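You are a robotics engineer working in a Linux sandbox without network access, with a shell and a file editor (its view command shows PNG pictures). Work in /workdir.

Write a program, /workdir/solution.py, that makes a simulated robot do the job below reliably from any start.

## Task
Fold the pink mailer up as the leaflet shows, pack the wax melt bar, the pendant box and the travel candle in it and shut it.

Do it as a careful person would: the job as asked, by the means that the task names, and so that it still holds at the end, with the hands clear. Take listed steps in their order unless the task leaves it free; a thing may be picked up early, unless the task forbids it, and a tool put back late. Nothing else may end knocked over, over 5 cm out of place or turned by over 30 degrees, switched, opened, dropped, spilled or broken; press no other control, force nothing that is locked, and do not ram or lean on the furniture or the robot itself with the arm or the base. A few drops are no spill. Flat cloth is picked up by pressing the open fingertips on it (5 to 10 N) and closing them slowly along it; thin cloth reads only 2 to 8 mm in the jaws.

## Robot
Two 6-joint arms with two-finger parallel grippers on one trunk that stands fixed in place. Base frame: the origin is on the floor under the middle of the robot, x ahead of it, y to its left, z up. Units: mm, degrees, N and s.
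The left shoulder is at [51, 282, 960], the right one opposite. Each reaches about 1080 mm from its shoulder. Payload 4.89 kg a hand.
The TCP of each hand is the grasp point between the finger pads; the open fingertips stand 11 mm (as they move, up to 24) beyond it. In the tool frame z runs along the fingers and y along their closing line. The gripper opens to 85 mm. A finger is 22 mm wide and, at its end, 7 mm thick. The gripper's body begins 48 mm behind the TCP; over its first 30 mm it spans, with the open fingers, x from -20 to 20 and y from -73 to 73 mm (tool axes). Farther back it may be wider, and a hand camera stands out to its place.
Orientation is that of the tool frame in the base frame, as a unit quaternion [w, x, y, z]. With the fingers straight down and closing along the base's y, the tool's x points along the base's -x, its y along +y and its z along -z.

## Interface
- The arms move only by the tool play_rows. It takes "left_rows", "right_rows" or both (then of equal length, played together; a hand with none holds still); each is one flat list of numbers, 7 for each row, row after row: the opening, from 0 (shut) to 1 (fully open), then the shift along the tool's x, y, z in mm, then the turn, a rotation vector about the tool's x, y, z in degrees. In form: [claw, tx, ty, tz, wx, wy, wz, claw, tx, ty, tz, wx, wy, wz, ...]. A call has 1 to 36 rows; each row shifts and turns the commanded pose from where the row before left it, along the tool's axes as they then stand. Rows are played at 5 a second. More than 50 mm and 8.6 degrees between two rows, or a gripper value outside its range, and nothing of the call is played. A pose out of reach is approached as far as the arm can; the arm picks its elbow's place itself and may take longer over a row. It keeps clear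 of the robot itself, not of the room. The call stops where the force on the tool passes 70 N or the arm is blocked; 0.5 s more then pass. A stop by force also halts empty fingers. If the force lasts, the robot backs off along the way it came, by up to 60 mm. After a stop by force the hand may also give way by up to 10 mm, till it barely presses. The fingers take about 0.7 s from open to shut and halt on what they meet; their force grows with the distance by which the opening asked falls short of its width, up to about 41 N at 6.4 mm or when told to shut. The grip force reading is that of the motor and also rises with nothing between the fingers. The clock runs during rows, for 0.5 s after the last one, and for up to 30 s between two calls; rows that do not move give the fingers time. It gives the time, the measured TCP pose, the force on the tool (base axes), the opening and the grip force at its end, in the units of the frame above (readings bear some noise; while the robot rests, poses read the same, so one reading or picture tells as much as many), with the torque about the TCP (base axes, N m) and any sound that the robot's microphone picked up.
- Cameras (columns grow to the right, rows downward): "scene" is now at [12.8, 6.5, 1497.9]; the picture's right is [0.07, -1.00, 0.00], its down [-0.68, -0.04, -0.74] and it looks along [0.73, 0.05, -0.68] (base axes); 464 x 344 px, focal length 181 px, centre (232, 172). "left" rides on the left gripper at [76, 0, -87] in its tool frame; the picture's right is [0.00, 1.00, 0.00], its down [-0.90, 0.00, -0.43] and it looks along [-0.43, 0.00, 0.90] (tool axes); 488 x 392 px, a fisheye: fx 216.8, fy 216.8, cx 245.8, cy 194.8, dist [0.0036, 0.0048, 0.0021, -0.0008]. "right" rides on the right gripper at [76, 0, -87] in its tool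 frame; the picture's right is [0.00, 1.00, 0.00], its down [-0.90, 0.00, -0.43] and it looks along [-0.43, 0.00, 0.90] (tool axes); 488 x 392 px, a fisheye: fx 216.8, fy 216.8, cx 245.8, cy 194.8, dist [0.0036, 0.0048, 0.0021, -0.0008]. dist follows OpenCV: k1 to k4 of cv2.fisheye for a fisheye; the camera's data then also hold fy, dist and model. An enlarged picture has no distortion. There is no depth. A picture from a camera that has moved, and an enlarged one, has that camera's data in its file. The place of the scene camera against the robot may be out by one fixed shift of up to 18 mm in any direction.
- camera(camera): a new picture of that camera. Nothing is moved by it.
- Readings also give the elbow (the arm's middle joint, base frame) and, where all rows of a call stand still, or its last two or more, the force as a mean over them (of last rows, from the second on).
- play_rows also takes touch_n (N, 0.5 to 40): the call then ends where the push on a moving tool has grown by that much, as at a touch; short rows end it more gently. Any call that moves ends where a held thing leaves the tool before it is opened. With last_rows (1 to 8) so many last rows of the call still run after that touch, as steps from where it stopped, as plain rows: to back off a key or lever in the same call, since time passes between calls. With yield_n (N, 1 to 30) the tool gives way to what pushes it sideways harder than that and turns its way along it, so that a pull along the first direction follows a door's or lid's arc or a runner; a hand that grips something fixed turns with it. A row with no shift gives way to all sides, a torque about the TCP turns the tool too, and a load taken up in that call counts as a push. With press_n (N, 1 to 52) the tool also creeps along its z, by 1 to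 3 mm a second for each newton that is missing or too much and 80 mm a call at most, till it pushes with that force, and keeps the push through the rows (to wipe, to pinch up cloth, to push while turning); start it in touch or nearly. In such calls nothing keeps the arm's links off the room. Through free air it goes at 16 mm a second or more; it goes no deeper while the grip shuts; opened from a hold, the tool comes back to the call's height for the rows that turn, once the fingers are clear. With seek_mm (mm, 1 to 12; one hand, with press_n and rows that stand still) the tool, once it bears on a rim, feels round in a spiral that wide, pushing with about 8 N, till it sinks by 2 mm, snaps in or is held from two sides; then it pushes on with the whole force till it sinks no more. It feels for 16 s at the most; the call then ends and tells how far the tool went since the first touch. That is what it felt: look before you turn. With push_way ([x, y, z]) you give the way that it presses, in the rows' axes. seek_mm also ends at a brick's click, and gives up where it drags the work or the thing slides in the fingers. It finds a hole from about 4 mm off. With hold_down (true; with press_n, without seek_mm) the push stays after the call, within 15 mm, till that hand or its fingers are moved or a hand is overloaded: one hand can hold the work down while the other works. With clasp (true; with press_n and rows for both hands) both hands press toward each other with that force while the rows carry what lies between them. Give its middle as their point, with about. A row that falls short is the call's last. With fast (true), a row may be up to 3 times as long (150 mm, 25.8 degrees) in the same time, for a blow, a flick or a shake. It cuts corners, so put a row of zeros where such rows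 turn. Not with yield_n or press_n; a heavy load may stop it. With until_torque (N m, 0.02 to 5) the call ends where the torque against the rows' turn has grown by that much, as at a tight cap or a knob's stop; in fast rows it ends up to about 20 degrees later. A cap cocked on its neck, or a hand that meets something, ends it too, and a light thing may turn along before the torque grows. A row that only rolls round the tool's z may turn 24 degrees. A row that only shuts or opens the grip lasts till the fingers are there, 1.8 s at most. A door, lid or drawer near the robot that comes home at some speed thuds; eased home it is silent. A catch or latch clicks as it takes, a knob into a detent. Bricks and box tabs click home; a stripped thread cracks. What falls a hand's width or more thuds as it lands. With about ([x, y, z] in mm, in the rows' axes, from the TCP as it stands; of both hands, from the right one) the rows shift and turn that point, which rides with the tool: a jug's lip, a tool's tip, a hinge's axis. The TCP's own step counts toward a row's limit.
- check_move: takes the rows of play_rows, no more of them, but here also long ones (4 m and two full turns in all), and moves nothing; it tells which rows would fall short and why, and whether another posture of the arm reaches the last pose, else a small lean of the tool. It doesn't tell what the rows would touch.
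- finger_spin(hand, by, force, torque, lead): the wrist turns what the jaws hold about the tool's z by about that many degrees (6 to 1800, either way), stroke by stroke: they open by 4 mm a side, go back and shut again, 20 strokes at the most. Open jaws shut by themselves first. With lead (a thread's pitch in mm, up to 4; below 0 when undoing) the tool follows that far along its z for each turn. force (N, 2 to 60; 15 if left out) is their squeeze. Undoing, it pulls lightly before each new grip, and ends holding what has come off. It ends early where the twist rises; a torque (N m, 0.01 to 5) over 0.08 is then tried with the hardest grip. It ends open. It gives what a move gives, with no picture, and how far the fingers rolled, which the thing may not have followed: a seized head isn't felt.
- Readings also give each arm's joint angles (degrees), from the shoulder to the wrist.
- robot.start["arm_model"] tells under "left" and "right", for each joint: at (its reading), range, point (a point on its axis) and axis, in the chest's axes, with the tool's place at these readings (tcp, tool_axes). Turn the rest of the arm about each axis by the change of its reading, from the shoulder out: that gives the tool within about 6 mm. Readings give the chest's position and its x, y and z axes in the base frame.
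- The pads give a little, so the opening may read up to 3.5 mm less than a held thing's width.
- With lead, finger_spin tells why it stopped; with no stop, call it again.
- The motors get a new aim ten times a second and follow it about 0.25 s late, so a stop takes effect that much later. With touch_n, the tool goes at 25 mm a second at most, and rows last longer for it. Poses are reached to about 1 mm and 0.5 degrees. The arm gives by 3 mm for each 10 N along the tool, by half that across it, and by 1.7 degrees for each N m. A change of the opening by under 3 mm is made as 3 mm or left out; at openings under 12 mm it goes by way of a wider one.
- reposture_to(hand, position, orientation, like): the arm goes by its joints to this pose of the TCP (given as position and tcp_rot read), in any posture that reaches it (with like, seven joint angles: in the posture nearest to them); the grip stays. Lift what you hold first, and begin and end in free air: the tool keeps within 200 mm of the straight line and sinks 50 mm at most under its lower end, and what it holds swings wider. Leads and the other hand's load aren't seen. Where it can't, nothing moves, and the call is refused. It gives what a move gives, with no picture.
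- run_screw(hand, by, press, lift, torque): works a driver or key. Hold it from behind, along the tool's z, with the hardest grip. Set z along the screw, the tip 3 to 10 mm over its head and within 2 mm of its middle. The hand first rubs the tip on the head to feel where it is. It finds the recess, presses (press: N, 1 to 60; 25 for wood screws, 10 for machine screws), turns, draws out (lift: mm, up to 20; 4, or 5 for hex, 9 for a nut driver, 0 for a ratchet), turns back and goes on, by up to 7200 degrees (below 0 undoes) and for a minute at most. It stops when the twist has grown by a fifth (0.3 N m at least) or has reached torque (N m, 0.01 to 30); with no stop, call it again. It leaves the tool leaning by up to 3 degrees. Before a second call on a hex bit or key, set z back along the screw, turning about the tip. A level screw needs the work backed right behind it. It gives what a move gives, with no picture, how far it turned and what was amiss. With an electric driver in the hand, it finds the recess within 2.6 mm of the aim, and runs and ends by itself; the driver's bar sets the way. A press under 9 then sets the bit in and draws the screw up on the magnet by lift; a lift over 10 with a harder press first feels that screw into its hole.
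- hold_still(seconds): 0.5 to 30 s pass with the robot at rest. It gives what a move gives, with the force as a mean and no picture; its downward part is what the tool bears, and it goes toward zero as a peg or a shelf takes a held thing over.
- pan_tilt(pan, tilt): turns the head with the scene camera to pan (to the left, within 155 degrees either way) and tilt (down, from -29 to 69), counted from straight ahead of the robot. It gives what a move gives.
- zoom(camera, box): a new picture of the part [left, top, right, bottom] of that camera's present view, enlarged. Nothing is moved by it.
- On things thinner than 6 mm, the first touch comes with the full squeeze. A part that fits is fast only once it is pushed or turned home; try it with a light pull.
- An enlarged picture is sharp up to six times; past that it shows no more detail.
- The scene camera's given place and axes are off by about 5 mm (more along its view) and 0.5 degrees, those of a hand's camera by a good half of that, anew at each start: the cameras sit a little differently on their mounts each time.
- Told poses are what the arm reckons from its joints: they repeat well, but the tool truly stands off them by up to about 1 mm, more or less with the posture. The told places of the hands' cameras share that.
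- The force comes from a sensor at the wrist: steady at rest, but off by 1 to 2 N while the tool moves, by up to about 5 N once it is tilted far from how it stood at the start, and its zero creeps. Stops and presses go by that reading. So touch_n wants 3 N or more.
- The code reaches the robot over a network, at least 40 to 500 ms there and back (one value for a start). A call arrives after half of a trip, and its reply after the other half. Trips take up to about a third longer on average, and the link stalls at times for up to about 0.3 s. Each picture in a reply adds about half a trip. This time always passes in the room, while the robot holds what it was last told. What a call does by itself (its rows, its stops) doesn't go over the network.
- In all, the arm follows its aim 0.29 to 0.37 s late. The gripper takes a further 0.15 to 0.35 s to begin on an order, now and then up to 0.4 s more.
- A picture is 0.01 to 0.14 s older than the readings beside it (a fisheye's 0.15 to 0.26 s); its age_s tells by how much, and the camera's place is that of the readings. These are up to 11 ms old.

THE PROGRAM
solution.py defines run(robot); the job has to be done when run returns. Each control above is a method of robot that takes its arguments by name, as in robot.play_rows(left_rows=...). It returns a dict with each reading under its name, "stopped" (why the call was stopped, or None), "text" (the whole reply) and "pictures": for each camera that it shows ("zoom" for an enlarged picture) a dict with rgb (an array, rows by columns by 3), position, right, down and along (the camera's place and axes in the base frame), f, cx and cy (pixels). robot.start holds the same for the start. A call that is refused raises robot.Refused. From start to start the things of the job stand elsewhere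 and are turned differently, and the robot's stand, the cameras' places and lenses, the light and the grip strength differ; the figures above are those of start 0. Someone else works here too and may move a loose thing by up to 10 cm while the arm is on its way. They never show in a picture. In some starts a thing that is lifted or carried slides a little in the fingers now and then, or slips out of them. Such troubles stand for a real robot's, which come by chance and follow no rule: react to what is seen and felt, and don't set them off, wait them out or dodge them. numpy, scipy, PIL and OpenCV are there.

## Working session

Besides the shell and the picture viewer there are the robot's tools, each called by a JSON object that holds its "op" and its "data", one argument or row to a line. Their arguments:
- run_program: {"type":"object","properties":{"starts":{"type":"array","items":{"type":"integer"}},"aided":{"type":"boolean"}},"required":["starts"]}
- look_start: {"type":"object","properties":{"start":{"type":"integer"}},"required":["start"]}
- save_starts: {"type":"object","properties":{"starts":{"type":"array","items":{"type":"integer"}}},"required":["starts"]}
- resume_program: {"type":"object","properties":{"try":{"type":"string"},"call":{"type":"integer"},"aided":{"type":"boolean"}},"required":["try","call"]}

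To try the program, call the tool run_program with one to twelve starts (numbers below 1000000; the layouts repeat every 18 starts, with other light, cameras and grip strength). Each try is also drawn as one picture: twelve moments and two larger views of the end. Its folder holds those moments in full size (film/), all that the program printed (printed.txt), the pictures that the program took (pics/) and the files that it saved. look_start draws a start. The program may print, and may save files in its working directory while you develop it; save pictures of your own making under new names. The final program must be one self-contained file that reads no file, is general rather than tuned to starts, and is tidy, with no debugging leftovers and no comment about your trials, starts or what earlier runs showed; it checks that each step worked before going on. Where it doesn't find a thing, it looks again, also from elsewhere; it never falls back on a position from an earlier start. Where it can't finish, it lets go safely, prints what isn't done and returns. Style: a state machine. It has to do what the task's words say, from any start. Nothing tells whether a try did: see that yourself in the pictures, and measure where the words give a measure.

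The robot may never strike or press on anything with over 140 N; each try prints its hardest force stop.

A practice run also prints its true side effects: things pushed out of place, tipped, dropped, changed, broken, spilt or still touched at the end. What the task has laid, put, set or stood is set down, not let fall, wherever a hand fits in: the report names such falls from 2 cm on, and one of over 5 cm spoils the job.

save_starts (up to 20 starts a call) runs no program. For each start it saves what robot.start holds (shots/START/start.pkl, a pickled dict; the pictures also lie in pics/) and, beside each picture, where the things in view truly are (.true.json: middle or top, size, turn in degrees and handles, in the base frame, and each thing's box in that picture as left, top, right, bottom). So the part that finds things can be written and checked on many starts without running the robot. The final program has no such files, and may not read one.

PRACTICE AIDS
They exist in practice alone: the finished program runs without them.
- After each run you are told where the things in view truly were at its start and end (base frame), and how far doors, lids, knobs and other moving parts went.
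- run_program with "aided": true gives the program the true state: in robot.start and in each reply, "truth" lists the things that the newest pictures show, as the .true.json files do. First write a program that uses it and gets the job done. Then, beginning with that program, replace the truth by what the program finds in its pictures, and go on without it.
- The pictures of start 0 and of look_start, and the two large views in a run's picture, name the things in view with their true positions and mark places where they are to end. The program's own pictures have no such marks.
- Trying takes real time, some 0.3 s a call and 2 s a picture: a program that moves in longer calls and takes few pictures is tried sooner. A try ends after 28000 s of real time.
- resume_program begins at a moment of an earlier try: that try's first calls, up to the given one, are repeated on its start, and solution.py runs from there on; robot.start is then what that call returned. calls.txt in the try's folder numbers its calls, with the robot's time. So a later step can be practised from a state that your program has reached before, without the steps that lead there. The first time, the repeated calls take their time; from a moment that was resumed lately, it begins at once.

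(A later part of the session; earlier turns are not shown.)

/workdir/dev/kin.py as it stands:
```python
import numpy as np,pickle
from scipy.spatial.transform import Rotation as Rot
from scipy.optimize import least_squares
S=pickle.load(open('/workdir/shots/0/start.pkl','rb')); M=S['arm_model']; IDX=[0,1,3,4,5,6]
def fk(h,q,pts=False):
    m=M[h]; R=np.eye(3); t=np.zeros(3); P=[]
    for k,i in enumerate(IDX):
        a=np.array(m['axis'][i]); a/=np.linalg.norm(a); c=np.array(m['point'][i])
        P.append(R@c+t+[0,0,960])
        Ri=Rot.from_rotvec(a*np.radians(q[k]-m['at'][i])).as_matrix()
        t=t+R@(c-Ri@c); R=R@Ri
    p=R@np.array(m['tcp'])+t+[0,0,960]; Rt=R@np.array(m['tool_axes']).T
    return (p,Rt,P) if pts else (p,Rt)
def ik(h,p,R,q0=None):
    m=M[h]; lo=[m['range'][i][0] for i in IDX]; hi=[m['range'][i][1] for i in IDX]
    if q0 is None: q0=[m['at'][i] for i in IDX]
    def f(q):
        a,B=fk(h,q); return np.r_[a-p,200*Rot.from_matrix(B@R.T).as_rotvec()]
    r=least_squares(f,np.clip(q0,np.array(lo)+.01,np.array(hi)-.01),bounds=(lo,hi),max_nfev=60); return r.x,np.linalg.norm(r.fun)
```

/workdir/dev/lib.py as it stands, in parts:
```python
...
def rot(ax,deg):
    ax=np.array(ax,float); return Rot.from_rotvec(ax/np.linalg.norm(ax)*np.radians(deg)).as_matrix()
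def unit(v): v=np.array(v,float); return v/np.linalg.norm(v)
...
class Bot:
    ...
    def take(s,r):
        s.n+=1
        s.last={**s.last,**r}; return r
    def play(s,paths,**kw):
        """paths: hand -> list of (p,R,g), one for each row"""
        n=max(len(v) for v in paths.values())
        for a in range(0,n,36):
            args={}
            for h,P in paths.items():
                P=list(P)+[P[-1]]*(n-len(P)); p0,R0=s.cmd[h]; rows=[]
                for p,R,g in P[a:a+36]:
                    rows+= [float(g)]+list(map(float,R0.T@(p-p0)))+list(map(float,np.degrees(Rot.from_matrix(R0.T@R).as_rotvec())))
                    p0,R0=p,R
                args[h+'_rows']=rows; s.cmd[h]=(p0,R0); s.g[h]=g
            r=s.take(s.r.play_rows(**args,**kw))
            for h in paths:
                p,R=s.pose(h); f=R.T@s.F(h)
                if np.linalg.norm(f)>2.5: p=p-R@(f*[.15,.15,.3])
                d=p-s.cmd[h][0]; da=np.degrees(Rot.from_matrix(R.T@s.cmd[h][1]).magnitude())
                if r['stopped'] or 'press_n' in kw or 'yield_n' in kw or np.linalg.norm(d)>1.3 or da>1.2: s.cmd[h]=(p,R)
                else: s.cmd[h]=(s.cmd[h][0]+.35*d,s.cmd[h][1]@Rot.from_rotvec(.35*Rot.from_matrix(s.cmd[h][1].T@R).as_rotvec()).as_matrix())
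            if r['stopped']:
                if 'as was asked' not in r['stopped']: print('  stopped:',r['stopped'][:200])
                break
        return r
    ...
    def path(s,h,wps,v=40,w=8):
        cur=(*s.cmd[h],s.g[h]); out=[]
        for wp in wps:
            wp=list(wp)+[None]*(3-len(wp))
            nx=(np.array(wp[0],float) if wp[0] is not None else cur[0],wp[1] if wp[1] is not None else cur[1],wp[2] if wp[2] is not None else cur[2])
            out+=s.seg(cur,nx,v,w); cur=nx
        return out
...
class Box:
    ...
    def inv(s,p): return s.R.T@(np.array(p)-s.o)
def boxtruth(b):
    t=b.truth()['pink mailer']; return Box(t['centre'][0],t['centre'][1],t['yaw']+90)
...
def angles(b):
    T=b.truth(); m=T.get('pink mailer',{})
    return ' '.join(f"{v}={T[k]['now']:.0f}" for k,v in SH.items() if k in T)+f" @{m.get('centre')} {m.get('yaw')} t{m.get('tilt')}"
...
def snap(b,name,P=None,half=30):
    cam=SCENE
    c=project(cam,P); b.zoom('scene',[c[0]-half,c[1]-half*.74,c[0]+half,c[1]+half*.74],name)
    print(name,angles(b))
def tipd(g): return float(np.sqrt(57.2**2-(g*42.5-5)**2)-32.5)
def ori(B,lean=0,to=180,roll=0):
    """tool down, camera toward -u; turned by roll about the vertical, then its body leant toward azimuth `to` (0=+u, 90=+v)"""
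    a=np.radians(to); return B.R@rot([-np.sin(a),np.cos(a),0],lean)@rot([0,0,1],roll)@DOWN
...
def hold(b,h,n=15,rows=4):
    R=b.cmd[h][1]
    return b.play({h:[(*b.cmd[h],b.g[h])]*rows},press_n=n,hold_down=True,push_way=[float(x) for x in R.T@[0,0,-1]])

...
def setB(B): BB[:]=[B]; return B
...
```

View /workdir/view/a.png

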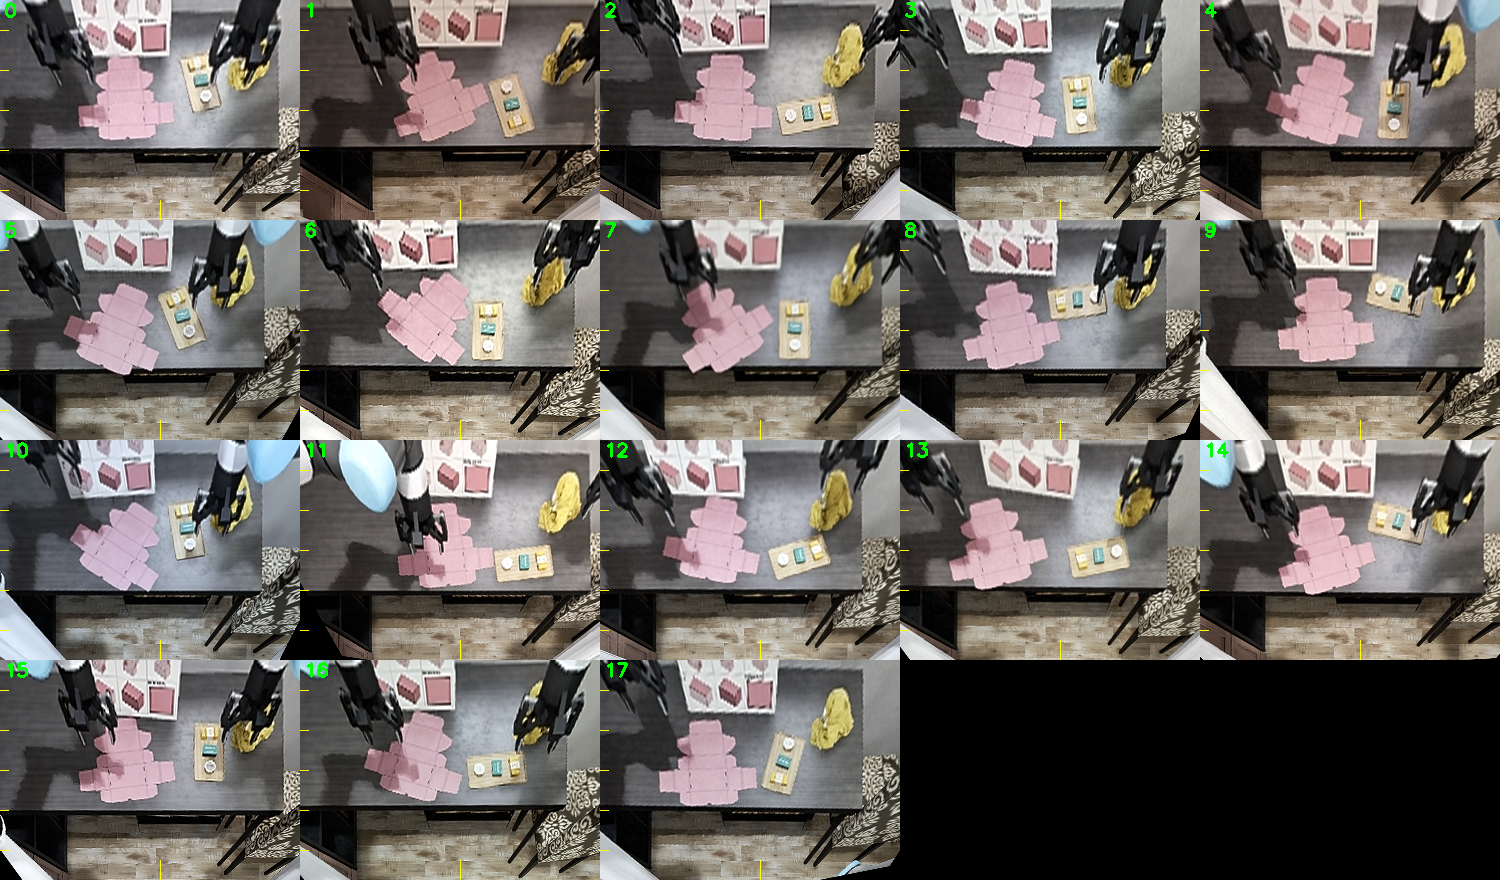

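```bash
cd /workdir && cat > dev/geo.py <<'E'
"""offline model: box panels + gripper, clearance and drawing (box frame, z from table)"""
import sys; sys.path.insert(0,'/workdir/dev')
from lib import *
from matplotlib.path import Path as MP
def mir(P): return [(u,-v) for u,v in P]
def arc(c,r,a0,a1,n=5): return [(c[0]+r*np.cos(a),c[1]+r*np.sin(a)) for a in np.radians(np.linspace(a0,a1,n))]
EAR=[(56.5,89.5),(119,89.5),(118,115),(104,140),(56.5,140)]
WING=[(122,82),(217,82),(196,141),(166,141),(148,128),(132,106)]
PAN={'floor':(None,None,None,[(-54,-93.5),(54,-93.5),(54,93.5),(-54,93.5)]),
 'F':('floor',(-54,0),(-1,0),[(-54,-91),(-54,91),(-122,91)]+arc((-122,0),10,90,-90)+[(-122,-91)]),
 'B':('floor',(54,0),(1,0),[(54,-91),(121.5,-91),(121.5,91),(54,91)]),
 'lid':('B',(121.5,0),(1,0),[(121.5,-82.5),(226.5,-82.5),(226.5,82.5),(121.5,82.5)]),
 'T':('lid',(226.5,0),(1,0),[(226.5,-77.5)]+arc((266,-57.5),20,-90,0)+arc((266,57.5),20,0,90)+[(226.5,77.5)])}
for S,s in(('L',1),('R',-1)):
    m=lambda P:[(u,v*s) for u,v in P]
    PAN[S+'FE']=('F',(0,89.5*s),(0,s),m([(-u,v) for u,v in EAR]))
    PAN[S+'BE']=('B',(0,89.5*s),(0,s),m(EAR))
    PAN[S+'W']=('lid',(0,82*s),(0,s),m(WING))
    PAN[S+'O']=('floor',(0,93.5*s),(0,s),m([(-55.5,93.5),(55.5,93.5),(55.5,161),(-55.5,161)]))
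    PAN[S+'T']=(S+'O',(0,161*s),(0,s),m([(-52,161),(52,161),(52,168.3),(-52,168.3)]))
    PAN[S+'I']=(S+'T',(0,168.3*s),(0,s),m([(-52,168.3),(52,168.3),(48.5,234),(-48.5,234)]))
def poses(A):
    T={'floor':(np.eye(3),np.zeros(3))}
    for k,(par,h,d,_) in PAN.items():
        if par:
            R=rot(np.cross([*d,0],[0,0,1]),A.get(k,0)); c=np.array([*h,1.5]); Rp,tp=T[par]
            T[k]=(Rp@R,Rp@(c-R@c)+tp)
    return T
def polys(A):
    T=poses(A); return {k:np.array([[u,v,1.5] for u,v in PAN[k][3]])@T[k][0].T+T[k][1] for k in PAN}
def parts(g):
    """convex parts as corner lists, tool axes from the TCP"""
    w=g*42.5; t=tipd(g); out={}
    def prism(name,yz,x0,x1): out[name]=np.array([[x,y,z] for x in(x0,x1) for y,z in yz],float)
    for n,s in(('+',1),('-',-1)):
        prism('pad'+n,[(s*w,t),(s*(w+6.4),t),(s*(w+6.4),t-38),(s*w,t-38)],-11,11)
        prism('back'+n,[(s*(w+6.4),t-7),(s*(w+13),t-9),(s*(w+13),t-42),(s*(w+6.4),t-42)],-7,7)
        prism('kn1'+n,[(s*(w+3),t-38),(s*(w+30),t-45),(s*(w*.8+39),t-60),(s*(w*.8+3),t-60)],-13,13)
        prism('kn2'+n,[(s*(w*.8+3),t-60),(s*(w*.8+39),t-60),(s*(62+11*g),24.4-92-10*g),(s*(55+11*g),24.4-112),(s*3,24.4-112)],-19,19)
    prism('palm',[(-30,-50),(30,-50),(37,-100),(-37,-100)],-22,22)
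    a=np.arange(10)*np.pi/5
    out['cyl']=np.array([[37.5*np.cos(x),37.5*np.sin(x),z] for z in(-95,-200) for x in a])
    prism('block',[(-14,-83),(14,-83),(14,-126),(-14,-126)],-54,-30)
    prism('cam',[(-13,-82),(13,-82),(13,-119),(-13,-119)],30,99)
    return out
def surf(C,step=2.):
    n=len(C)//2; P=[]
    def line(a,b): return np.linspace(a,b,max(2,int(np.linalg.norm(a-b)/step)+1))
    for i in range(n):
        j=(i+1)%n
        for a,b in zip(line(C[i],C[i+n])[::2],line(C[j],C[j+n])[::2]): P.append(line(a,b))
        P+=[line(C[i],C[i+n]),line(C[i],C[j]),line(C[i+n],C[j+n])]
    for k in(0,n):
        c=C[k:k+n].mean(0); P+=[line(c,C[k+i]) for i in range(n)]
    return np.vstack(P)
_c={}
def cloud(g):
    g=round(g,2)
    if g not in _c: _c[g]={k:surf(v) for k,v in parts(g).items()}
    return _c[g]
def inbox(B,pose): return B.inv(pose[0]),B.R.T@pose[1],pose[2]
def dist(P,poly):
    poly=np.array(poly,float); d=np.full(len(P),1e9)
    for a,b in zip(poly,np.roll(poly,-1,0)):
        t=np.clip((P[:,:2]-a)@(b-a)/((b-a)@(b-a)),0,1); d=np.minimum(d,np.linalg.norm(P[:,:2]-a-t[:,None]*(b-a),axis=1))
    d[MP(poly).contains_points(P[:,:2])]=0
    return np.hypot(d,P[:,2]-1.5)-1.5
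def clear(B,A,pose,lim=6,edge=-1e3,other=None):
    p,R,g=inbox(B,pose); T=poses(A); out={}
    for n,C in cloud(g).items():
        P=C@R.T+p
        for k in PAN:
            L=(P-T[k][1])@T[k][0]; L=L[abs(L[:,2]-1.5)<lim+2]
            if len(L):
                d=dist(L,PAN[k][3]).min()
                if d<lim and d<out.get(k,(99,))[0]: out[k]=(d,n)
        m=P[:,0]>edge
        if m.any() and P[m,2].min()<min(lim,out.get('table',(99,))[0]): out['table']=(P[m,2].min(),n)
    if other is not None:
        from scipy.spatial import cKDTree
        q,S,h=inbox(B,other); d=cKDTree(np.vstack(list(cloud(h).values()))[::3]@S.T+q).query(np.vstack(list(cloud(g).values()))[::3]@R.T+p)[0].min()
        if d<60: out['hand']=(d,'')
    return ' '.join(f'{k}:{n}={d:.1f}' for k,(d,n) in out.items())
def draw(B,A,hands,az=200,el=25,sc=.9,size=(400,340),c=(0,0,80)):
    a,e=np.radians([az,el]); f=-np.array([np.cos(e)*np.cos(a),np.cos(e)*np.sin(a),np.sin(e)]); r=unit(np.cross(f,[0,0,1])); d=np.cross(f,r)
    W,H=size; im=np.full((H,W,3),235,np.uint8); Z=np.full((H,W),1e9); X,Y=np.meshgrid(np.arange(W),np.arange(H))
    def face(P,col):
        q=np.c_[(P-c)@r*sc+W/2,(P-c)@d*sc+H/2,(P-c)@f]; m=np.zeros((H,W),np.uint8); qi=np.int32(q[:,:2].round())
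        cv2.fillPoly(m,[qi],1); cv2.polylines(m,[qi],True,2); k=np.linalg.lstsq(np.c_[q[:,:2],np.ones(len(q))],q[:,2],rcond=None)[0]
        z=np.clip(k[0]*X+k[1]*Y+k[2],q[:,2].min(),q[:,2].max())-(m==2); s=(m>0)&(z<Z); Z[s]=z[s]
        n=np.linalg.svd(P-P.mean(0))[2][2]; im[s]=np.array(col)*(.7+.3*abs(n@[.3,.5,.8])); im[s&(m==2)]=np.array(col)*.4
    for k,P in polys(A).items(): face(P,(200,170,255))
    for pose,col in zip(hands,((200,140,90),(90,180,90))):
        p,R,g=inbox(B,pose)
        for C in parts(g).values():
            C=C@R.T+p; n=len(C)//2; face(C[:n],col); face(C[n:],col)
            for i in range(n): face(C[[i,(i+1)%n,(i+1)%n+n,i+n]],col)
    return im
def sheet(ims,cols=4):
    ims=ims+[ims[0]*0]*(-len(ims)%cols); cv2.imwrite('/workdir/view/a.png',np.vstack([np.hstack(ims[i:i+cols]) for i in range(0,len(ims),cols)]))
def tips(g,which='+-'):
    P=parts(g); return np.vstack([P[k+n] for k in('pad','back') for n in which])
def touch(B,P,n,R,g=0,which='+-'):
    """pose whose finger tip touches the plane through P (box frame) with outward normal n, the tip's middle over P"""
    Rb=B.R.T@R; n=np.array(n,float); c=np.array([0,{'+-':0,'+':1,'-':-1}[which]*(g*42.5+3.2),tipd(g)])
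    C=tips(g,which); C=C[C[:,2]>tipd(g)-12]; d=-((C-c)@Rb.T@n).min()
    return (B(*(np.array(P)+n*d))-R@c,R,g)
def onface(A,k,u,v):
    """point of the outer face of panel k (given by its flat place) and the face's normal"""
    R,t=poses(A)[k]; return R@[u,v,0]+t,-R[:,2]
E
cat > /tmp/t.py <<'E'
import sys; sys.path.insert(0,'/workdir/dev')
from geo import *
B=Box(680,155,0); ims=[]
H=touch(B,(-12,-5,3),(0,0,1),ori(B,78,180),.6)
for a in (18,30,45,60,75,90,105,120,135,150,160):
    A={'B':a}; r=np.interp(a,[18,60,100],[185,185,58]); R=ori(B,65,np.interp(a,[18,60],[85,50]),np.interp(a,[18,60],[0,-40]))
    P,n=onface(A,'B',54+r,55); p=touch(B,P,n,R)
    print(a,clear(B,A,p,other=H),'|',clear(B,A,H,edge=-75))
    ims.append(draw(B,A,[p,H],az=120,el=20,sc=.7))
sheet(ims)
E
python3 /tmp/t.py
```

```text
Traceback (most recent call last):
  File "/tmp/t.py", line 2, in <module>
    from geo import *
  File "/workdir/dev/geo.py", line 4, in <module>
    from matplotlib.path import Path as MP
ModuleNotFoundError: No module named 'matplotlib'
```

```bash
cd /workdir && python3 - <<'E'
s=open('dev/geo.py').read()
s=s.replace("from matplotlib.path import Path as MP\n","")
s=s.replace("""d=np.full(len(P),1e9)
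""","""d=np.full(len(P),1e9); ins=np.zeros(len(P),bool)
""")
s=s.replace("""    d[MP(poly).contains_points(P[:,:2])]=0
""","""        if a[1]!=b[1]: ins^=((a[1]>P[:,1])!=(b[1]>P[:,1]))&(P[:,0]<a[0]+(P[:,1]-a[1])*(b[0]-a[0])/(b[1]-a[1]))
    d[ins]=0
""").replace("t=np.clip((P[:,:2]-a)@(b-a)/((b-a)@(b-a)),0,1)","t=np.clip((P[:,:2]-a)@(b-a)/((b-a)@(b-a)+1e-9),0,1)")
open('dev/geo.py','w').write(s)
E
python3 /tmp/t.py; nproc
```

```text
18 T:back-=-1.4 | floor:pad+=-0.0 table:pad+=3.0 F:cam=-1.2
30 T:back-=-1.5 | floor:pad+=-0.0 table:pad+=3.0 F:cam=-1.2
45 T:back-=-0.1 | floor:pad+=-0.0 table:pad+=3.0 F:cam=-1.2
60 T:pad-=0.0 | floor:pad+=-0.0 table:pad+=3.0 F:cam=-1.2
75 lid:pad-=0.0 | floor:pad+=-0.0 table:pad+=3.0 F:cam=-1.2
90 lid:pad-=0.0 | floor:pad+=-0.0 table:pad+=3.0 F:cam=-1.2
105 B:pad-=0.0 lid:pad-=0.5 | floor:pad+=-0.0 table:pad+=3.0 F:cam=-1.2
120 B:pad+=-0.0 lid:pad-=2.6 hand:=58.8 | floor:pad+=-0.0 table:pad+=3.0 F:cam=-1.2
135 B:pad+=0.0 lid:pad-=4.1 hand:=47.7 | floor:pad+=-0.0 table:pad+=3.0 F:cam=-1.2
150 B:pad+=-0.0 lid:pad+=4.1 hand:=36.4 | floor:pad+=-0.0 table:pad+=3.0 F:cam=-1.2 lid:block=5.5 T:block=1.6
160 B:pad+=0.0 lid:pad+=3.6 hand:=29.2 | floor:pad+=-0.0 B:pad+=-1.2 lid:palm=-1.5 table:pad+=3.0 F:cam=-1.2 T:block=-1.5
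2
```

View /workdir/view/a.png

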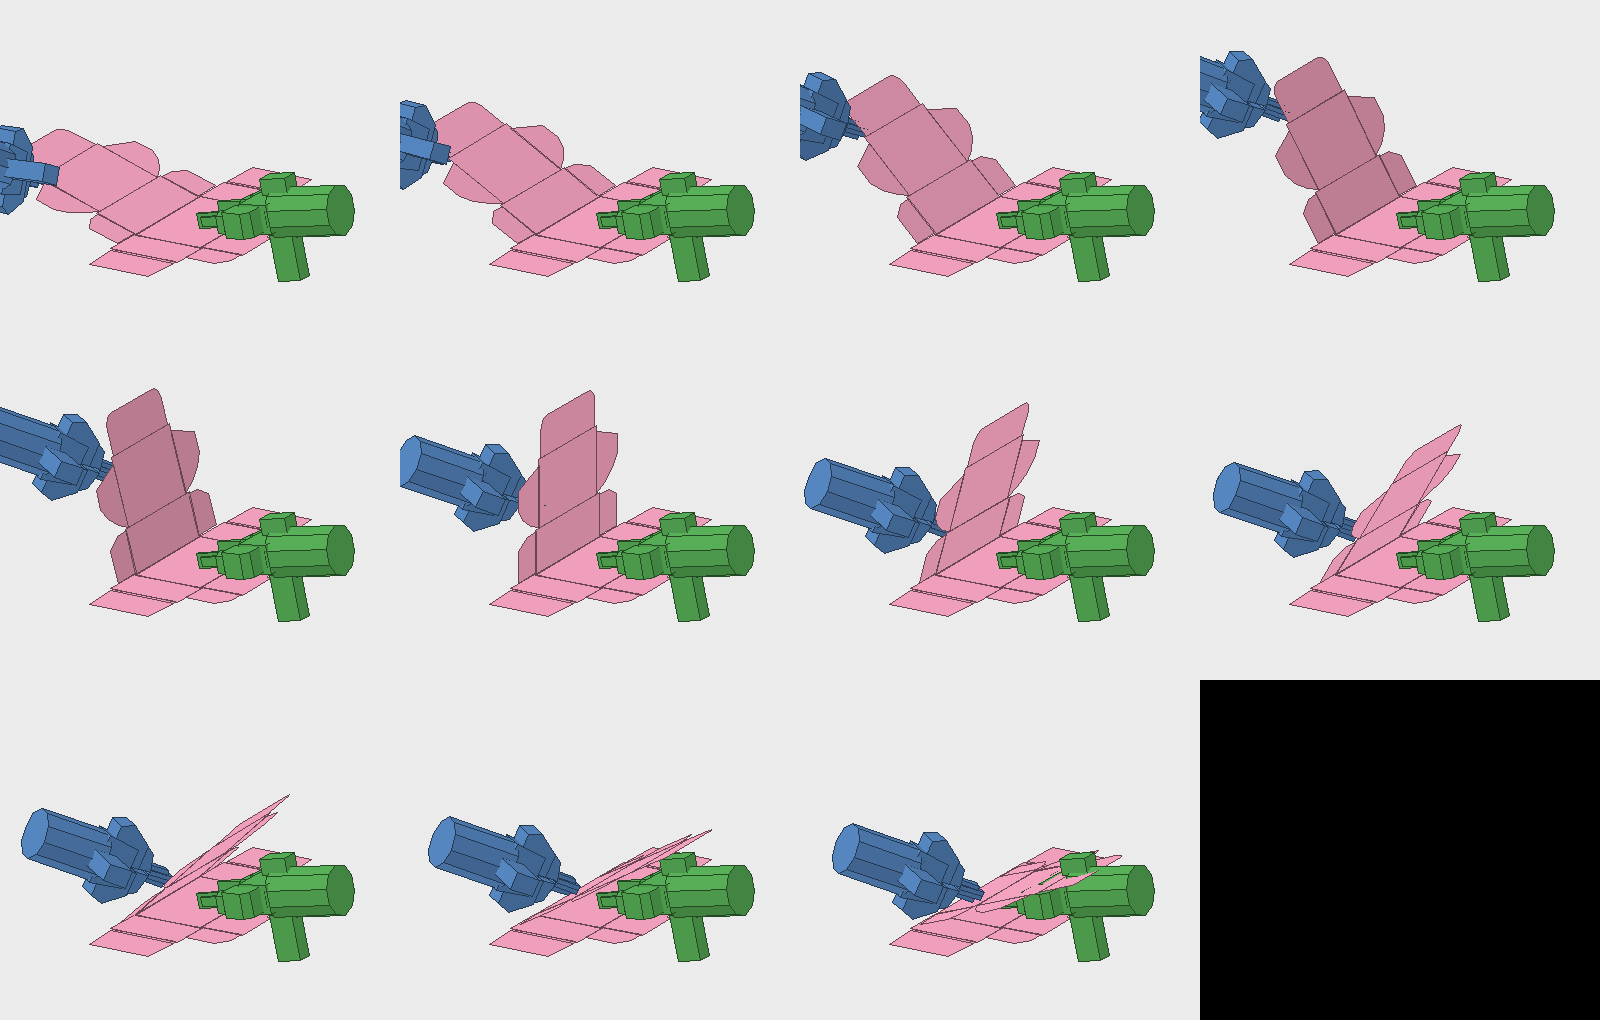

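```bash
cd /workdir && cat runs/012_start0/solution.py runs/012_start0/calls.txt runs/012_start0/printed.txt; cat runs/013_start0/solution.py
```

```text
import sys; sys.path.insert(0,'/workdir/dev')
from lib import *
def drag(b,G,h='left'):
    for k in range(4):
        B=setB(boxtruth(b)); d=np.linalg.norm(B.o-G.o); print('drag',B.o,B.yaw)
        if d<2.5 and abs(B.yaw-G.yaw)<1.1: break
        b.go(h,at(B,15,0,25,ori(B),1),at(B,15,0,4,ori(B),1))
        b.play({h:[(*b.cmd[h],1)]*3},press_n=10)
        p=at(G,15,0,0,ori(G),1)[0]; p[2]=b.cmd[h][0][2]
        b.go(h,(p,ori(G),1),v=8,w=2,press_n=10); print(b.st(h))
        b.go(h,at(G,15,0,25,ori(G),1))
    return B
def run(robot):
    b=Bot(robot); B=setB(boxtruth(b))
    b.go('left',at(B,15,0,100,ori(B),1))
    B=drag(b,Box(630.5,156,0))
    RL=ori(B,65,90,90); H=ori(B,20,180)
    b.go('left',at(B,15,0,150,ori(B),1),at(B,150,180,150,RL),at(B,190,165,60,RL))
    b.go('right',at(B,-47,0,80,H,1,(11,0,0)),at(B,-47,0,5,H,1,(11,0,0)))
    b.pic('left','s0')
    for z in (0,-3,-6):
        b.go('right',at(B,-47,0,z,H,1,(11,0,0)),v=1.5); print(b.st('right'),angles(b))
    b.pic('left','s1'); snap(b,'s2',B(60,40,60),45)
1 2.4 s play_rows
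2 3.9 s play_rows
3 5.4 s play_rows
4 9.9 s play_rows
5 11.1 s play_rows
6 12.4 s play_rows
7 14.0 s play_rows
8 15.1 s play_rows
9 16.3 s play_rows
10 21.5 s play_rows
11 25.0 s play_rows
12 25.2 s camera
13 27.1 s play_rows
14 28.5 s play_rows
15 30.0 s play_rows
16 30.3 s camera
17 30.8 s zoom
drag [772. 156. 740.] 2.0
l tip[-125.2    4.1    0.9] F[ 2.9 -0.4  7.4]
  stopped: stopped in row 1 (left hand): the held thing left the tool; the commanded pose is now the measured one
drag [638. 155. 740.] 1.0
l tip[8.8 0.7 3.1] F[ 2.4 -0.4  8.2]
drag [632. 155. 740.] 0.0
r tip[-36.4   0.1   3.9] F[-1.2 -1.1  2.7] LFE=0 RFE=0 LBE=0 RBE=0 F=0 B=-0 LO=0 RO=0 LT=0 RT=-0 LW=0 @[631.0, 155.0, 747.0] -90.0 t12
r tip[-36.1   0.1   2. ] F[ 0.9 -1.1  2.9] LFE=0 RFE=0 LBE=0 RBE=0 F=0 B=-0 LO=0 RO=0 LT=0 RT=-0 LW=0 @[630.0, 155.0, 749.0] -90.0 t18
r tip[-36.2   0.    1.1] F[-1.1 -3.   8.3] LFE=0 RFE=0 LBE=0 RBE=0 F=0 B=-0 LO=0 RO=0 LT=0 RT=-0 LW=0 @[630.0, 155.0, 751.0] -90.0 t20
s2 LFE=0 RFE=0 LBE=0 RBE=0 F=0 B=-0 LO=0 RO=0 LT=0 RT=-0 LW=0 @[630.0, 155.0, 751.0] -90.0 t20
import sys; sys.path.insert(0,'/workdir/dev')
from lib import *
def run(robot):
    b=Bot(robot); B=setB(Box(631.5,155,0))
    RL=ori(B,65,90,0); H=ori(B,20,180)
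    b.go('left',at(B,15,0,150,ori(B),1),at(B,200,140,150,RL),at(B,236,130,62,RL))
    b.go('right',at(B,-45,0,80,H,1,(11,0,0)),at(B,-45,0,5,H,1,(11,0,0)))
    b.go('right',at(B,-45,0,-4,H,1,(11,0,0)),v=1.5); print(b.st('right'),angles(b))
    b.go('left',at(B,236,57,62,RL),v=15); print(b.st('left'),angles(b)); b.pic('left','s0')
    H2=ori(B,38,180)
    b.go('right',at(B,-45,0,10,H,1,(11,0,0)),v=2); print(angles(b))
    b.go('right',at(B,-35,0,35,H,1,(11,0,0)),at(B,10,0,30,H2,1,(11,0,0)),v=10,w=4)
    b.go('right',at(B,10,0,3,H2,1,(11,0,0)),v=3); hold(b,'right',22); print(b.st('right'),angles(b))
    def P(a,r=197):
        a=np.radians(a); c,s=np.cos(a),np.sin(a); back=12+8*c
        return at(B,54+r*c+back*s,57,1.3+r*s-back*c,RL)
    a0=25
    for i,a1 in enumerate((45,70,90,100,110)):
        b.play({'left':[P(a) for a in np.arange(a0,a1+.1,2.5)]}); print(a1,b.st('left'),angles(b))
        a0=a1-30 if i else 30
        b.play({'left':[P(a) for a in np.arange(a1,a0-.1,-5)]}); print('   back',angles(b))
        if i==2: snap(b,'s1',B(60,40,100),45)
    b.take(robot.hold_still(seconds=20)); print(angles(b)); b.pic('left','s2')
```

```bash
cd /workdir
cat > dev/steps.py <<'E'
from geo import *
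def drag(b,G,h='left'):
    for k in range(4):
        B=setB(boxtruth(b)); d=np.linalg.norm(B.o-G.o)
        if d<3.5 and abs(B.yaw-G.yaw)<1.1: break
        b.go(h,at(B,15,0,25,ori(B),1),at(B,15,0,4,ori(B),1))
        b.play({h:[(*b.cmd[h],1)]*3},press_n=10)
        p=at(G,15,0,0,ori(G),1)[0]; p[2]=b.cmd[h][0][2]
        b.go(h,(p,ori(G),1),v=8,w=2,press_n=10)
        b.go(h,at(G,15,0,25,ori(G),1))
    print('dragged',B.o,B.yaw); return B
def up(pose,dz): return (pose[0]+[0,0,dz],pose[1],pose[2])
def mv(B,pose,u=0,v=0,z=0): return (pose[0]+B.R@[u,v,z],pose[1],pose[2])
def mf(b,h): return np.array(b.last.get(h+'_mean force',b.F(h)))
def backpose(B,a):
    r=np.interp(a,[18,60,100],[185,185,58]); R=ori(B,65,np.interp(a,[18,60],[85,50]),np.interp(a,[18,60],[0,-40]))
    return touch(B,*onface({'B':a},'B',54+r,50),R)
def seesaw(b,B):
    HR=ori(B,78,180); S=lambda u,z: touch(B,(u,0,z),(0,0,1),HR,.6)
    u0=backpose(B,18)
    b.go('left',at(B,15,0,150,ori(B),1),mv(B,u0,0,90,90),mv(B,u0,0,70,0))
    b.go('right',at(B,-170,-150,200,ori(B,30,180),.6),S(-140,60),S(-108,6))
    b.go('right',S(-108,-8),v=1.5); print('seesaw',angles(b))
    b.go('left',u0,v=15)
    b.go('right',S(-108,6),v=2); b.go('right',S(-100,25),S(-22,30),v=10); print('rest',angles(b))
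    b.go('right',S(-22,3),v=3); hold(b,'right',25); print(b.st('right'),angles(b))
E
cat > solution.py <<'E'
import sys; sys.path.insert(0,'/workdir/dev')
from steps import *
def run(robot):
    b=Bot(robot); B=setB(boxtruth(b))
    b.go('left',at(B,15,0,100,ori(B),1))
    B=drag(b,Box(678.5,190,0)); print('calls',b.n)
    seesaw(b,B); snap(b,'s0',B(0,40,60),45); F0=b.F('left'); a0=18
    for a1 in (60,100,120,130,140,145,150,155):
        b.play({'left':[backpose(B,a) for a in np.arange(a0,a1+.1,2.5)]+[backpose(B,a1)]*3}); a0=a1
        print(a1,mf(b,'left')-F0,b.F('right'),angles(b))
    b.take(robot.hold_still(seconds=8)); snap(b,'s1',B(0,40,60),45); b.pic('left','s2')
    b.play({'left':[backpose(B,a) for a in np.arange(155,99,-4)]})
    b.go('left',mv(B,b.cmd['left']+(0,),40,0,0),v=5); snap(b,'s3',B(0,40,60),45); b.pic('left','s4')
E
```

```text
(no output)
```

{"op": "run_program", "data": {
  "starts": [0],
  "aided": true
}}

```text
start 0: the program crashed; ended at 42 s after 20 calls; force stops 0; side effects: order mailer is still touched; order mailer flap is still touched; picture: runs/017_start0/film.png
truly, at the start (base frame, mm): pink mailer middle [772.0, 156.0, 741.0], turned -88.0 degrees; wax melt bar middle [1012.0, -197.0, 752.0], turned -73.0 degrees; pink mailer inside top [776.0, 156.0, 743.0], turned -88.0 degrees; pendant box middle [929.0, -217.0, 752.0], turned -80.0 degrees; travel candle middle [847.0, -237.0, 752.0], turned -70.0 degrees; pink mailer left front ear middle [681.0, 266.0, 741.0], turned to -0.0 degrees (shut 90.0, open 0.0); pink mailer front wall middle [685.0, 153.0, 741.0], turned to 0.0 degrees (shut 90.0, open 0.0); pink mailer left outer wall middle [767.0, 284.0, 741.0], turned to -0.0 degrees (shut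 90.0, open 0.0); pink mailer left wall top middle [765.0, 321.0, 741.0], turned to 0.0 degrees (shut 90.0, open 0.0); pink mailer left inner wall middle [764.0, 358.0, 741.0], turned to 0.0 degrees (shut 90.0, open 0.0); pink mailer right front ear middle [691.0, 39.0, 741.0], turned to -0.0 degrees (shut 90.0, open 0.0); pink mailer left back ear middle [854.0, 274.0, 741.0], turned to 0.0 degrees (shut 90.0, open 0.0); pink mailer back wall middle [860.0, 160.0, 741.0], turned to -0.0 degrees (shut 90.0, open 0.0); pink mailer right outer wall middle [778.0, 29.0, 741.0], turned to -0.0 degrees (shut 90.0, open 0.0); pink mailer right wall top middle [779.0, -8.0, 741.0], turned to 0.0 degrees (shut 90.0, open 0.0)
truly, at the end (base frame, mm): pink mailer middle [679.0, 188.0, 741.0], turned -91.0 degrees; wax melt bar middle [1012.0, -197.0, 752.0], turned -73.0 degrees; pink mailer inside top [683.0, 188.0, 743.0], turned -91.0 degrees; pendant box middle [929.0, -217.0, 752.0], turned -80.0 degrees; travel candle middle [847.0, -237.0, 752.0], turned -70.0 degrees; pink mailer front wall middle [591.0, 189.0, 742.0], turned to 1.3 degrees (shut 90.0, open 0.0); pink mailer tuck flap middle [908.0, 185.0, 843.0], turned to 1.1 degrees (shut 90.0, open 0.0); pink mailer left lid wing middle [840.0, 293.0, 797.0], turned to 0.0 degrees (shut 90.0, open 0.0); pink mailer lid middle [839.0, 186.0, 797.0], turned to 11.0 degrees (shut 90.0, open 0.0); pink mailer right front ear middle [591.0, 75.0, 742.0], turned to 0.0 degrees (shut 90.0, open 0.0); pink mailer left front ear middle [593.0, 303.0, 742.0], turned to 0.0 degrees (shut 90.0, open 0.0); pink mailer back wall middle [764.0, 187.0, 755.0], turned to 22.7 degrees (shut 90.0, open 0.0); pink mailer right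 outer wall middle [677.0, 60.0, 742.0], turned to 0.5 degrees (shut 90.0, open 0.0); pink mailer left outer wall middle [680.0, 315.0, 742.0], turned to 0.3 degrees (shut 90.0, open 0.0); pink mailer left back ear middle [764.0, 301.0, 754.0], turned to 0.0 degrees (shut 90.0, open 0.0); pink mailer right back ear middle [761.0, 73.0, 754.0], turned to 0.0 degrees (shut 90.0, open 0.0)
truly, parts that move: pink mailer left front ear turns from 90 (shut) to 0 (open) degrees: -0 at the start, -0 to -0 on the way, 0 at the end; pink mailer front wall turns from 90 (shut) to 0 (open) degrees: 0 at the start, -3 to 3.1 on the way, 1.3 at the end; pink mailer left outer wall turns from 90 (shut) to 0 (open) degrees: -0 at the start, -0 to 0.3 on the way, 0.3 at the end; pink mailer left wall top turns from 90 (shut) to 0 (open) degrees: 0 at the start, 0 to 0 on the way, 0 at the end; pink mailer left inner wall turns from 90 (shut) to 0 (open) degrees: 0 at the start, 0 to 0 on the way, -0 at the end; pink mailer right front ear turns from 90 (shut) to 0 (open) degrees: -0 at the start, -0 to -0 on the way, 0 at the end; pink mailer left back ear turns from 90 (shut) to 0 (open) degrees: 0 at the start, 0 to 0 on the way, 0 at the end; pink mailer back wall turns from 90 (shut) to 0 (open) degrees: -0 at the start, -0.4 to 22.7 on the way, 22.7 at the end
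dragged [680. 189. 740.] 0.0
calls 9
seesaw LFE=0 RFE=0 LBE=0 F=-3 LO=0 RO=0 LT=0 RT=0 lid=0 LW=0 T=0 @[676.0, 189.0, 764.0] -90.0 t17
rest LFE=0 RFE=0 LBE=0 RBE=0 F=-1 B=-0 LO=-0 RO=-0 lid=0 LW=0 T=0 @[678.0, 188.0, 758.0] -90.0 t12
r tip[-21.4  -0.4  15.3] F[ 4.4 -8.4 22.1] LFE=0 RFE=0 LBE=0 RBE=0 F=1 B=14 LO=0 RO=0 lid=10 LW=0 T=0 @[679.0, 188.0, 741.0] -91.0 t0
s0 LFE=0 RFE=0 LBE=0 RBE=0 F=1 B=14 LO=0 RO=0 lid=10 LW=0 T=0 @[679.0, 188.0, 741.0] -91.0 t0
60 [-0.3 -0.3 -0.3] [ 5.3 -5.5 24.4] LFE=0 RFE=0 LBE=0 RBE=0 F=1 B=23 LO=0 RO=0 lid=11 LW=0 T=1 @[679.0, 188.0, 741.0] -91.0 t0
Traceback (most recent call last):
  File "solution.py", line 9, in run
    b.play({'left':[backpose(B,a) for a in np.arange(a0,a1+.1,2.5)]+[backpose(B,a1)]*3}); a0=a1
    ~~~~~~^^^^^^^^^^^^^^^^^^^^^^^^^^^^^^^^^^^^^^^^^^^^^^^^^^^^^^^^^^^^^^^^^^^^^^^^^^^^^^
  File "/workdir/dev/lib.py", line 41, in play
    r=s.take(s.r.play_rows(**args,**kw))
             ~~~~~~~~~~~~~^^^^^^^^^^^^^
Refused: row 1 steps farther than a row can; nothing moved
```

```bash
cd /workdir && tail -5 runs/017_start0/calls.txt; cat > /tmp/t.py <<'E'
import sys; sys.path.insert(0,'/workdir/dev')
from steps import *
import kin
print({k:kin.M['left'][k] for k in('range','at')})
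B=Box(680,189,0); q=None
for a in (18,25,30,45,60,90,120,155):
    p,R,g=backpose(B,a); q,e=kin.ik('left',p,R,q); print(a,p,q,round(e,1))
E
python3 /tmp/t.py
```

```text
15 34.1 s play_rows
16 36.8 s play_rows
17 38.6 s play_rows
18 38.9 s zoom
19 41.4 s play_rows
{'range': [[-170.0, 170.0], [-95.0, 112.0], [0.0, 0.0], [2.0, 164.0], [-66.0, 273.0], [-170.0, 170.0], [-175.0, 175.0]], 'at': [3.51, 7.43, 0.0, 98.02, 105.44, 90.01, 3.58]}
18 [917.6 261.1 791.4] [-12.7  75.4  32.3  74.6  30.3 -32. ] 0.0
25 [913.6 260.8 813.4] [-12.2  81.5  14.8  56.3  33.5 -41. ] 0.0
30 [908.9 260.4 828.8] [-11.9  86.2   2.   46.   35.5 -45.1] 5.0
45 [886.3 258.7 871.4] [-11.   82.5   2.   38.8  41.5 -54.8] 25.4
60 [852.2 256.  905.5] [ -9.7  79.4   2.   32.   48.9 -64.6] 37.7
90 [759.9 256.  841.6] [ -9.4  68.5  34.2  44.3  53.9 -70.1] 0.0
120 [728.1 256.  807.2] [ -9.8  64.4  48.   53.7  54.2 -70.4] 0.0
155 [699.7 256.  785. ] [-10.2  61.6  57.2  60.1  54.5 -70.6] 0.0
```

View /workdir/runs/017_start0/film.png

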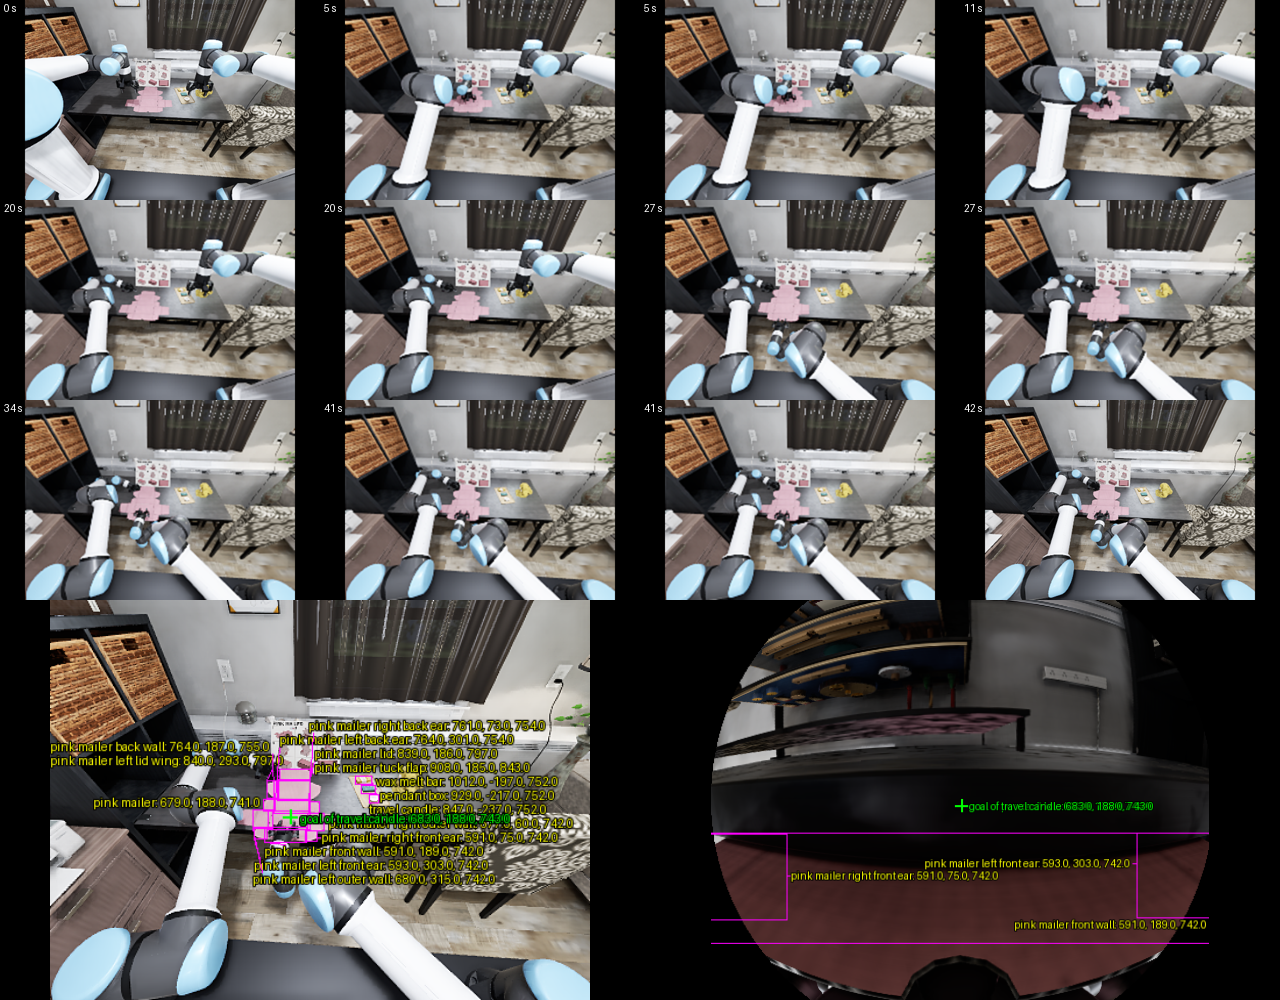

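```bash
cd /workdir && python3 - <<'E'
s=open('dev/lib.py').read()
s=s.replace("""                if r['stopped'] or 'press_n' in kw""","""                if (np.linalg.norm(d)>4 or da>3) and not r['stopped'] and 'press_n' not in kw and 'yield_n' not in kw: print('  SHORT',h,d,round(da,1),r['text'][:250].replace('\\n',' '))
                if r['stopped'] or 'press_n' in kw""")
open('dev/lib.py','w').write(s)
s=open('dev/steps.py').read()
a=s.index('def backpose'); e=s.index('def seesaw')
s=s[:a]+'''def backpose(B,a):
    r=np.interp(a,[80,84,104],[188,188,58]); k=np.interp(a,[62,84],[0,1]); R=ori(B,68,95-35*k,5-35*k)
    A={'B':a,'lid':np.interp(r,[67,188],[0,10])}; pan='T' if r>172 else 'lid' if r>67 else 'B'
    return touch(B,*onface(A,pan,54+r,58),R)
'''+s[e:]
s=s.replace("backpose(B,18)","backpose(B,11)")
open('dev/steps.py','w').write(s)
E
cat > /tmp/t.py <<'E'
import sys; sys.path.insert(0,'/workdir/dev')
from steps import *
import kin
B=Box(632+62,200,-3); q=None
for a in (11,18,30,45,60,70,80,84,90,95,100,120,155):
    P=backpose(B,a); p,R,g=P; q,e=kin.ik('left',p,R,q); r=np.interp(a,[80,84,104],[188,188,58]); print(a,p,q,round(e,1),clear(B,{'B':a,'lid':np.interp(r,[67,188],[0,10])},P,lim=12))
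E
python3 /tmp/t.py
```

```text
11 [935.3 268.1 789.5] [-13.6  74.2  38.5  86.2  24.7 -28.8] 0.0 lid:pad-=6.4 T:pad-=-1.5
18 [929.2 268.4 811.7] [-13.7  71.2  41.2  85.7  24.8 -29. ] 0.0 lid:pad+=7.7 T:back-=-1.5
30 [912.3 269.3 848.1] [-14.1  65.5  47.3  85.4  24.9 -29.7] 0.0 lid:pad+=8.7 T:back-=-1.5
45 [880.2 271.  887.8] [-14.7  57.7  56.4  85.5  25.3 -31.1] 0.0 lid:pad+=8.8 T:pad-=-1.5
60 [837.8 273.2 917.7] [-15.7  49.9  66.6  86.1  25.7 -33.1] 0.0 lid:pad+=6.5 T:back-=-1.5
70 [812.5 274.4 930.4] [-15.1  54.   53.1  60.   33.4 -52.2] 0.0 lid:pad+=7.4 T:pad-=-0.0
80 [785.4 274.1 937.6] [-13.1  61.8  35.3  39.4  44.5 -65.7] 0.0 lid:pad+=8.7 T:pad-=0.0
84 [773.7 273.6 938.8] [-12.1  65.   28.3  33.1  49.1 -69.5] 0.0 lid:pad+=9.1 T:pad-=-0.0
90 [765.1 274.  900.5] [-12.2  64.   36.   39.7  49.2 -69.6] 0.0 lid:pad-=-0.0 LW:pad+=9.4 T:back-=10.3
95 [760.7 274.3 868.1] [-12.3  64.6  39.7  43.9  49.3 -69.7] 0.0 lid:pad-=-0.0 LW:pad+=9.1
100 [759.  274.4 835.5] [-12.3  66.1  41.6  47.3  49.3 -69.7] 0.0 B:pad+=10.9 lid:pad-=0.0 LW:pad+=8.8
120 [744.5 275.1 806.7] [-12.6  65.4  47.5  52.4  49.6 -69.9] 0.0 B:pad+=0.0 lid:pad-=3.3
155 [715.2 276.7 784.6] [-13.2  62.6  57.   58.8  50.1 -70.2] 0.0 B:pad+=0.0 lid:pad+=3.0 LW:pad+=11.7 LBE:kn2+=4.3 LO:kn2+=9.4 LT:kn2+=9.4 LI:kn2+=11.4
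```

```bash
cd /workdir && sed -i 's/S(-108,-8)/S(-108,-12)/' dev/steps.py && sed -i 's/678.5,190/665.5,190/; s/a0=18/a0=11/; s/np.arange(a0,a1+.1,2.5)/np.linspace(a0,a1,int((a1-a0)\/2)+2)/' solution.py && sed -i "s/np.arange(155,99,-4)/np.arange(155,103,-4)/" solution.py && cat solution.py
```

```text
import sys; sys.path.insert(0,'/workdir/dev')
from steps import *
def run(robot):
    b=Bot(robot); B=setB(boxtruth(b))
    b.go('left',at(B,15,0,100,ori(B),1))
    B=drag(b,Box(665.5,190,0)); print('calls',b.n)
    seesaw(b,B); snap(b,'s0',B(0,40,60),45); F0=b.F('left'); a0=11
    for a1 in (60,100,120,130,140,145,150,155):
        b.play({'left':[backpose(B,a) for a in np.linspace(a0,a1,int((a1-a0)/2)+2)]+[backpose(B,a1)]*3}); a0=a1
        print(a1,mf(b,'left')-F0,b.F('right'),angles(b))
    b.take(robot.hold_still(seconds=8)); snap(b,'s1',B(0,40,60),45); b.pic('left','s2')
    b.play({'left':[backpose(B,a) for a in np.arange(155,103,-4)]})
    b.go('left',mv(B,b.cmd['left']+(0,),40,0,0),v=5); snap(b,'s3',B(0,40,60),45); b.pic('left','s4')
```

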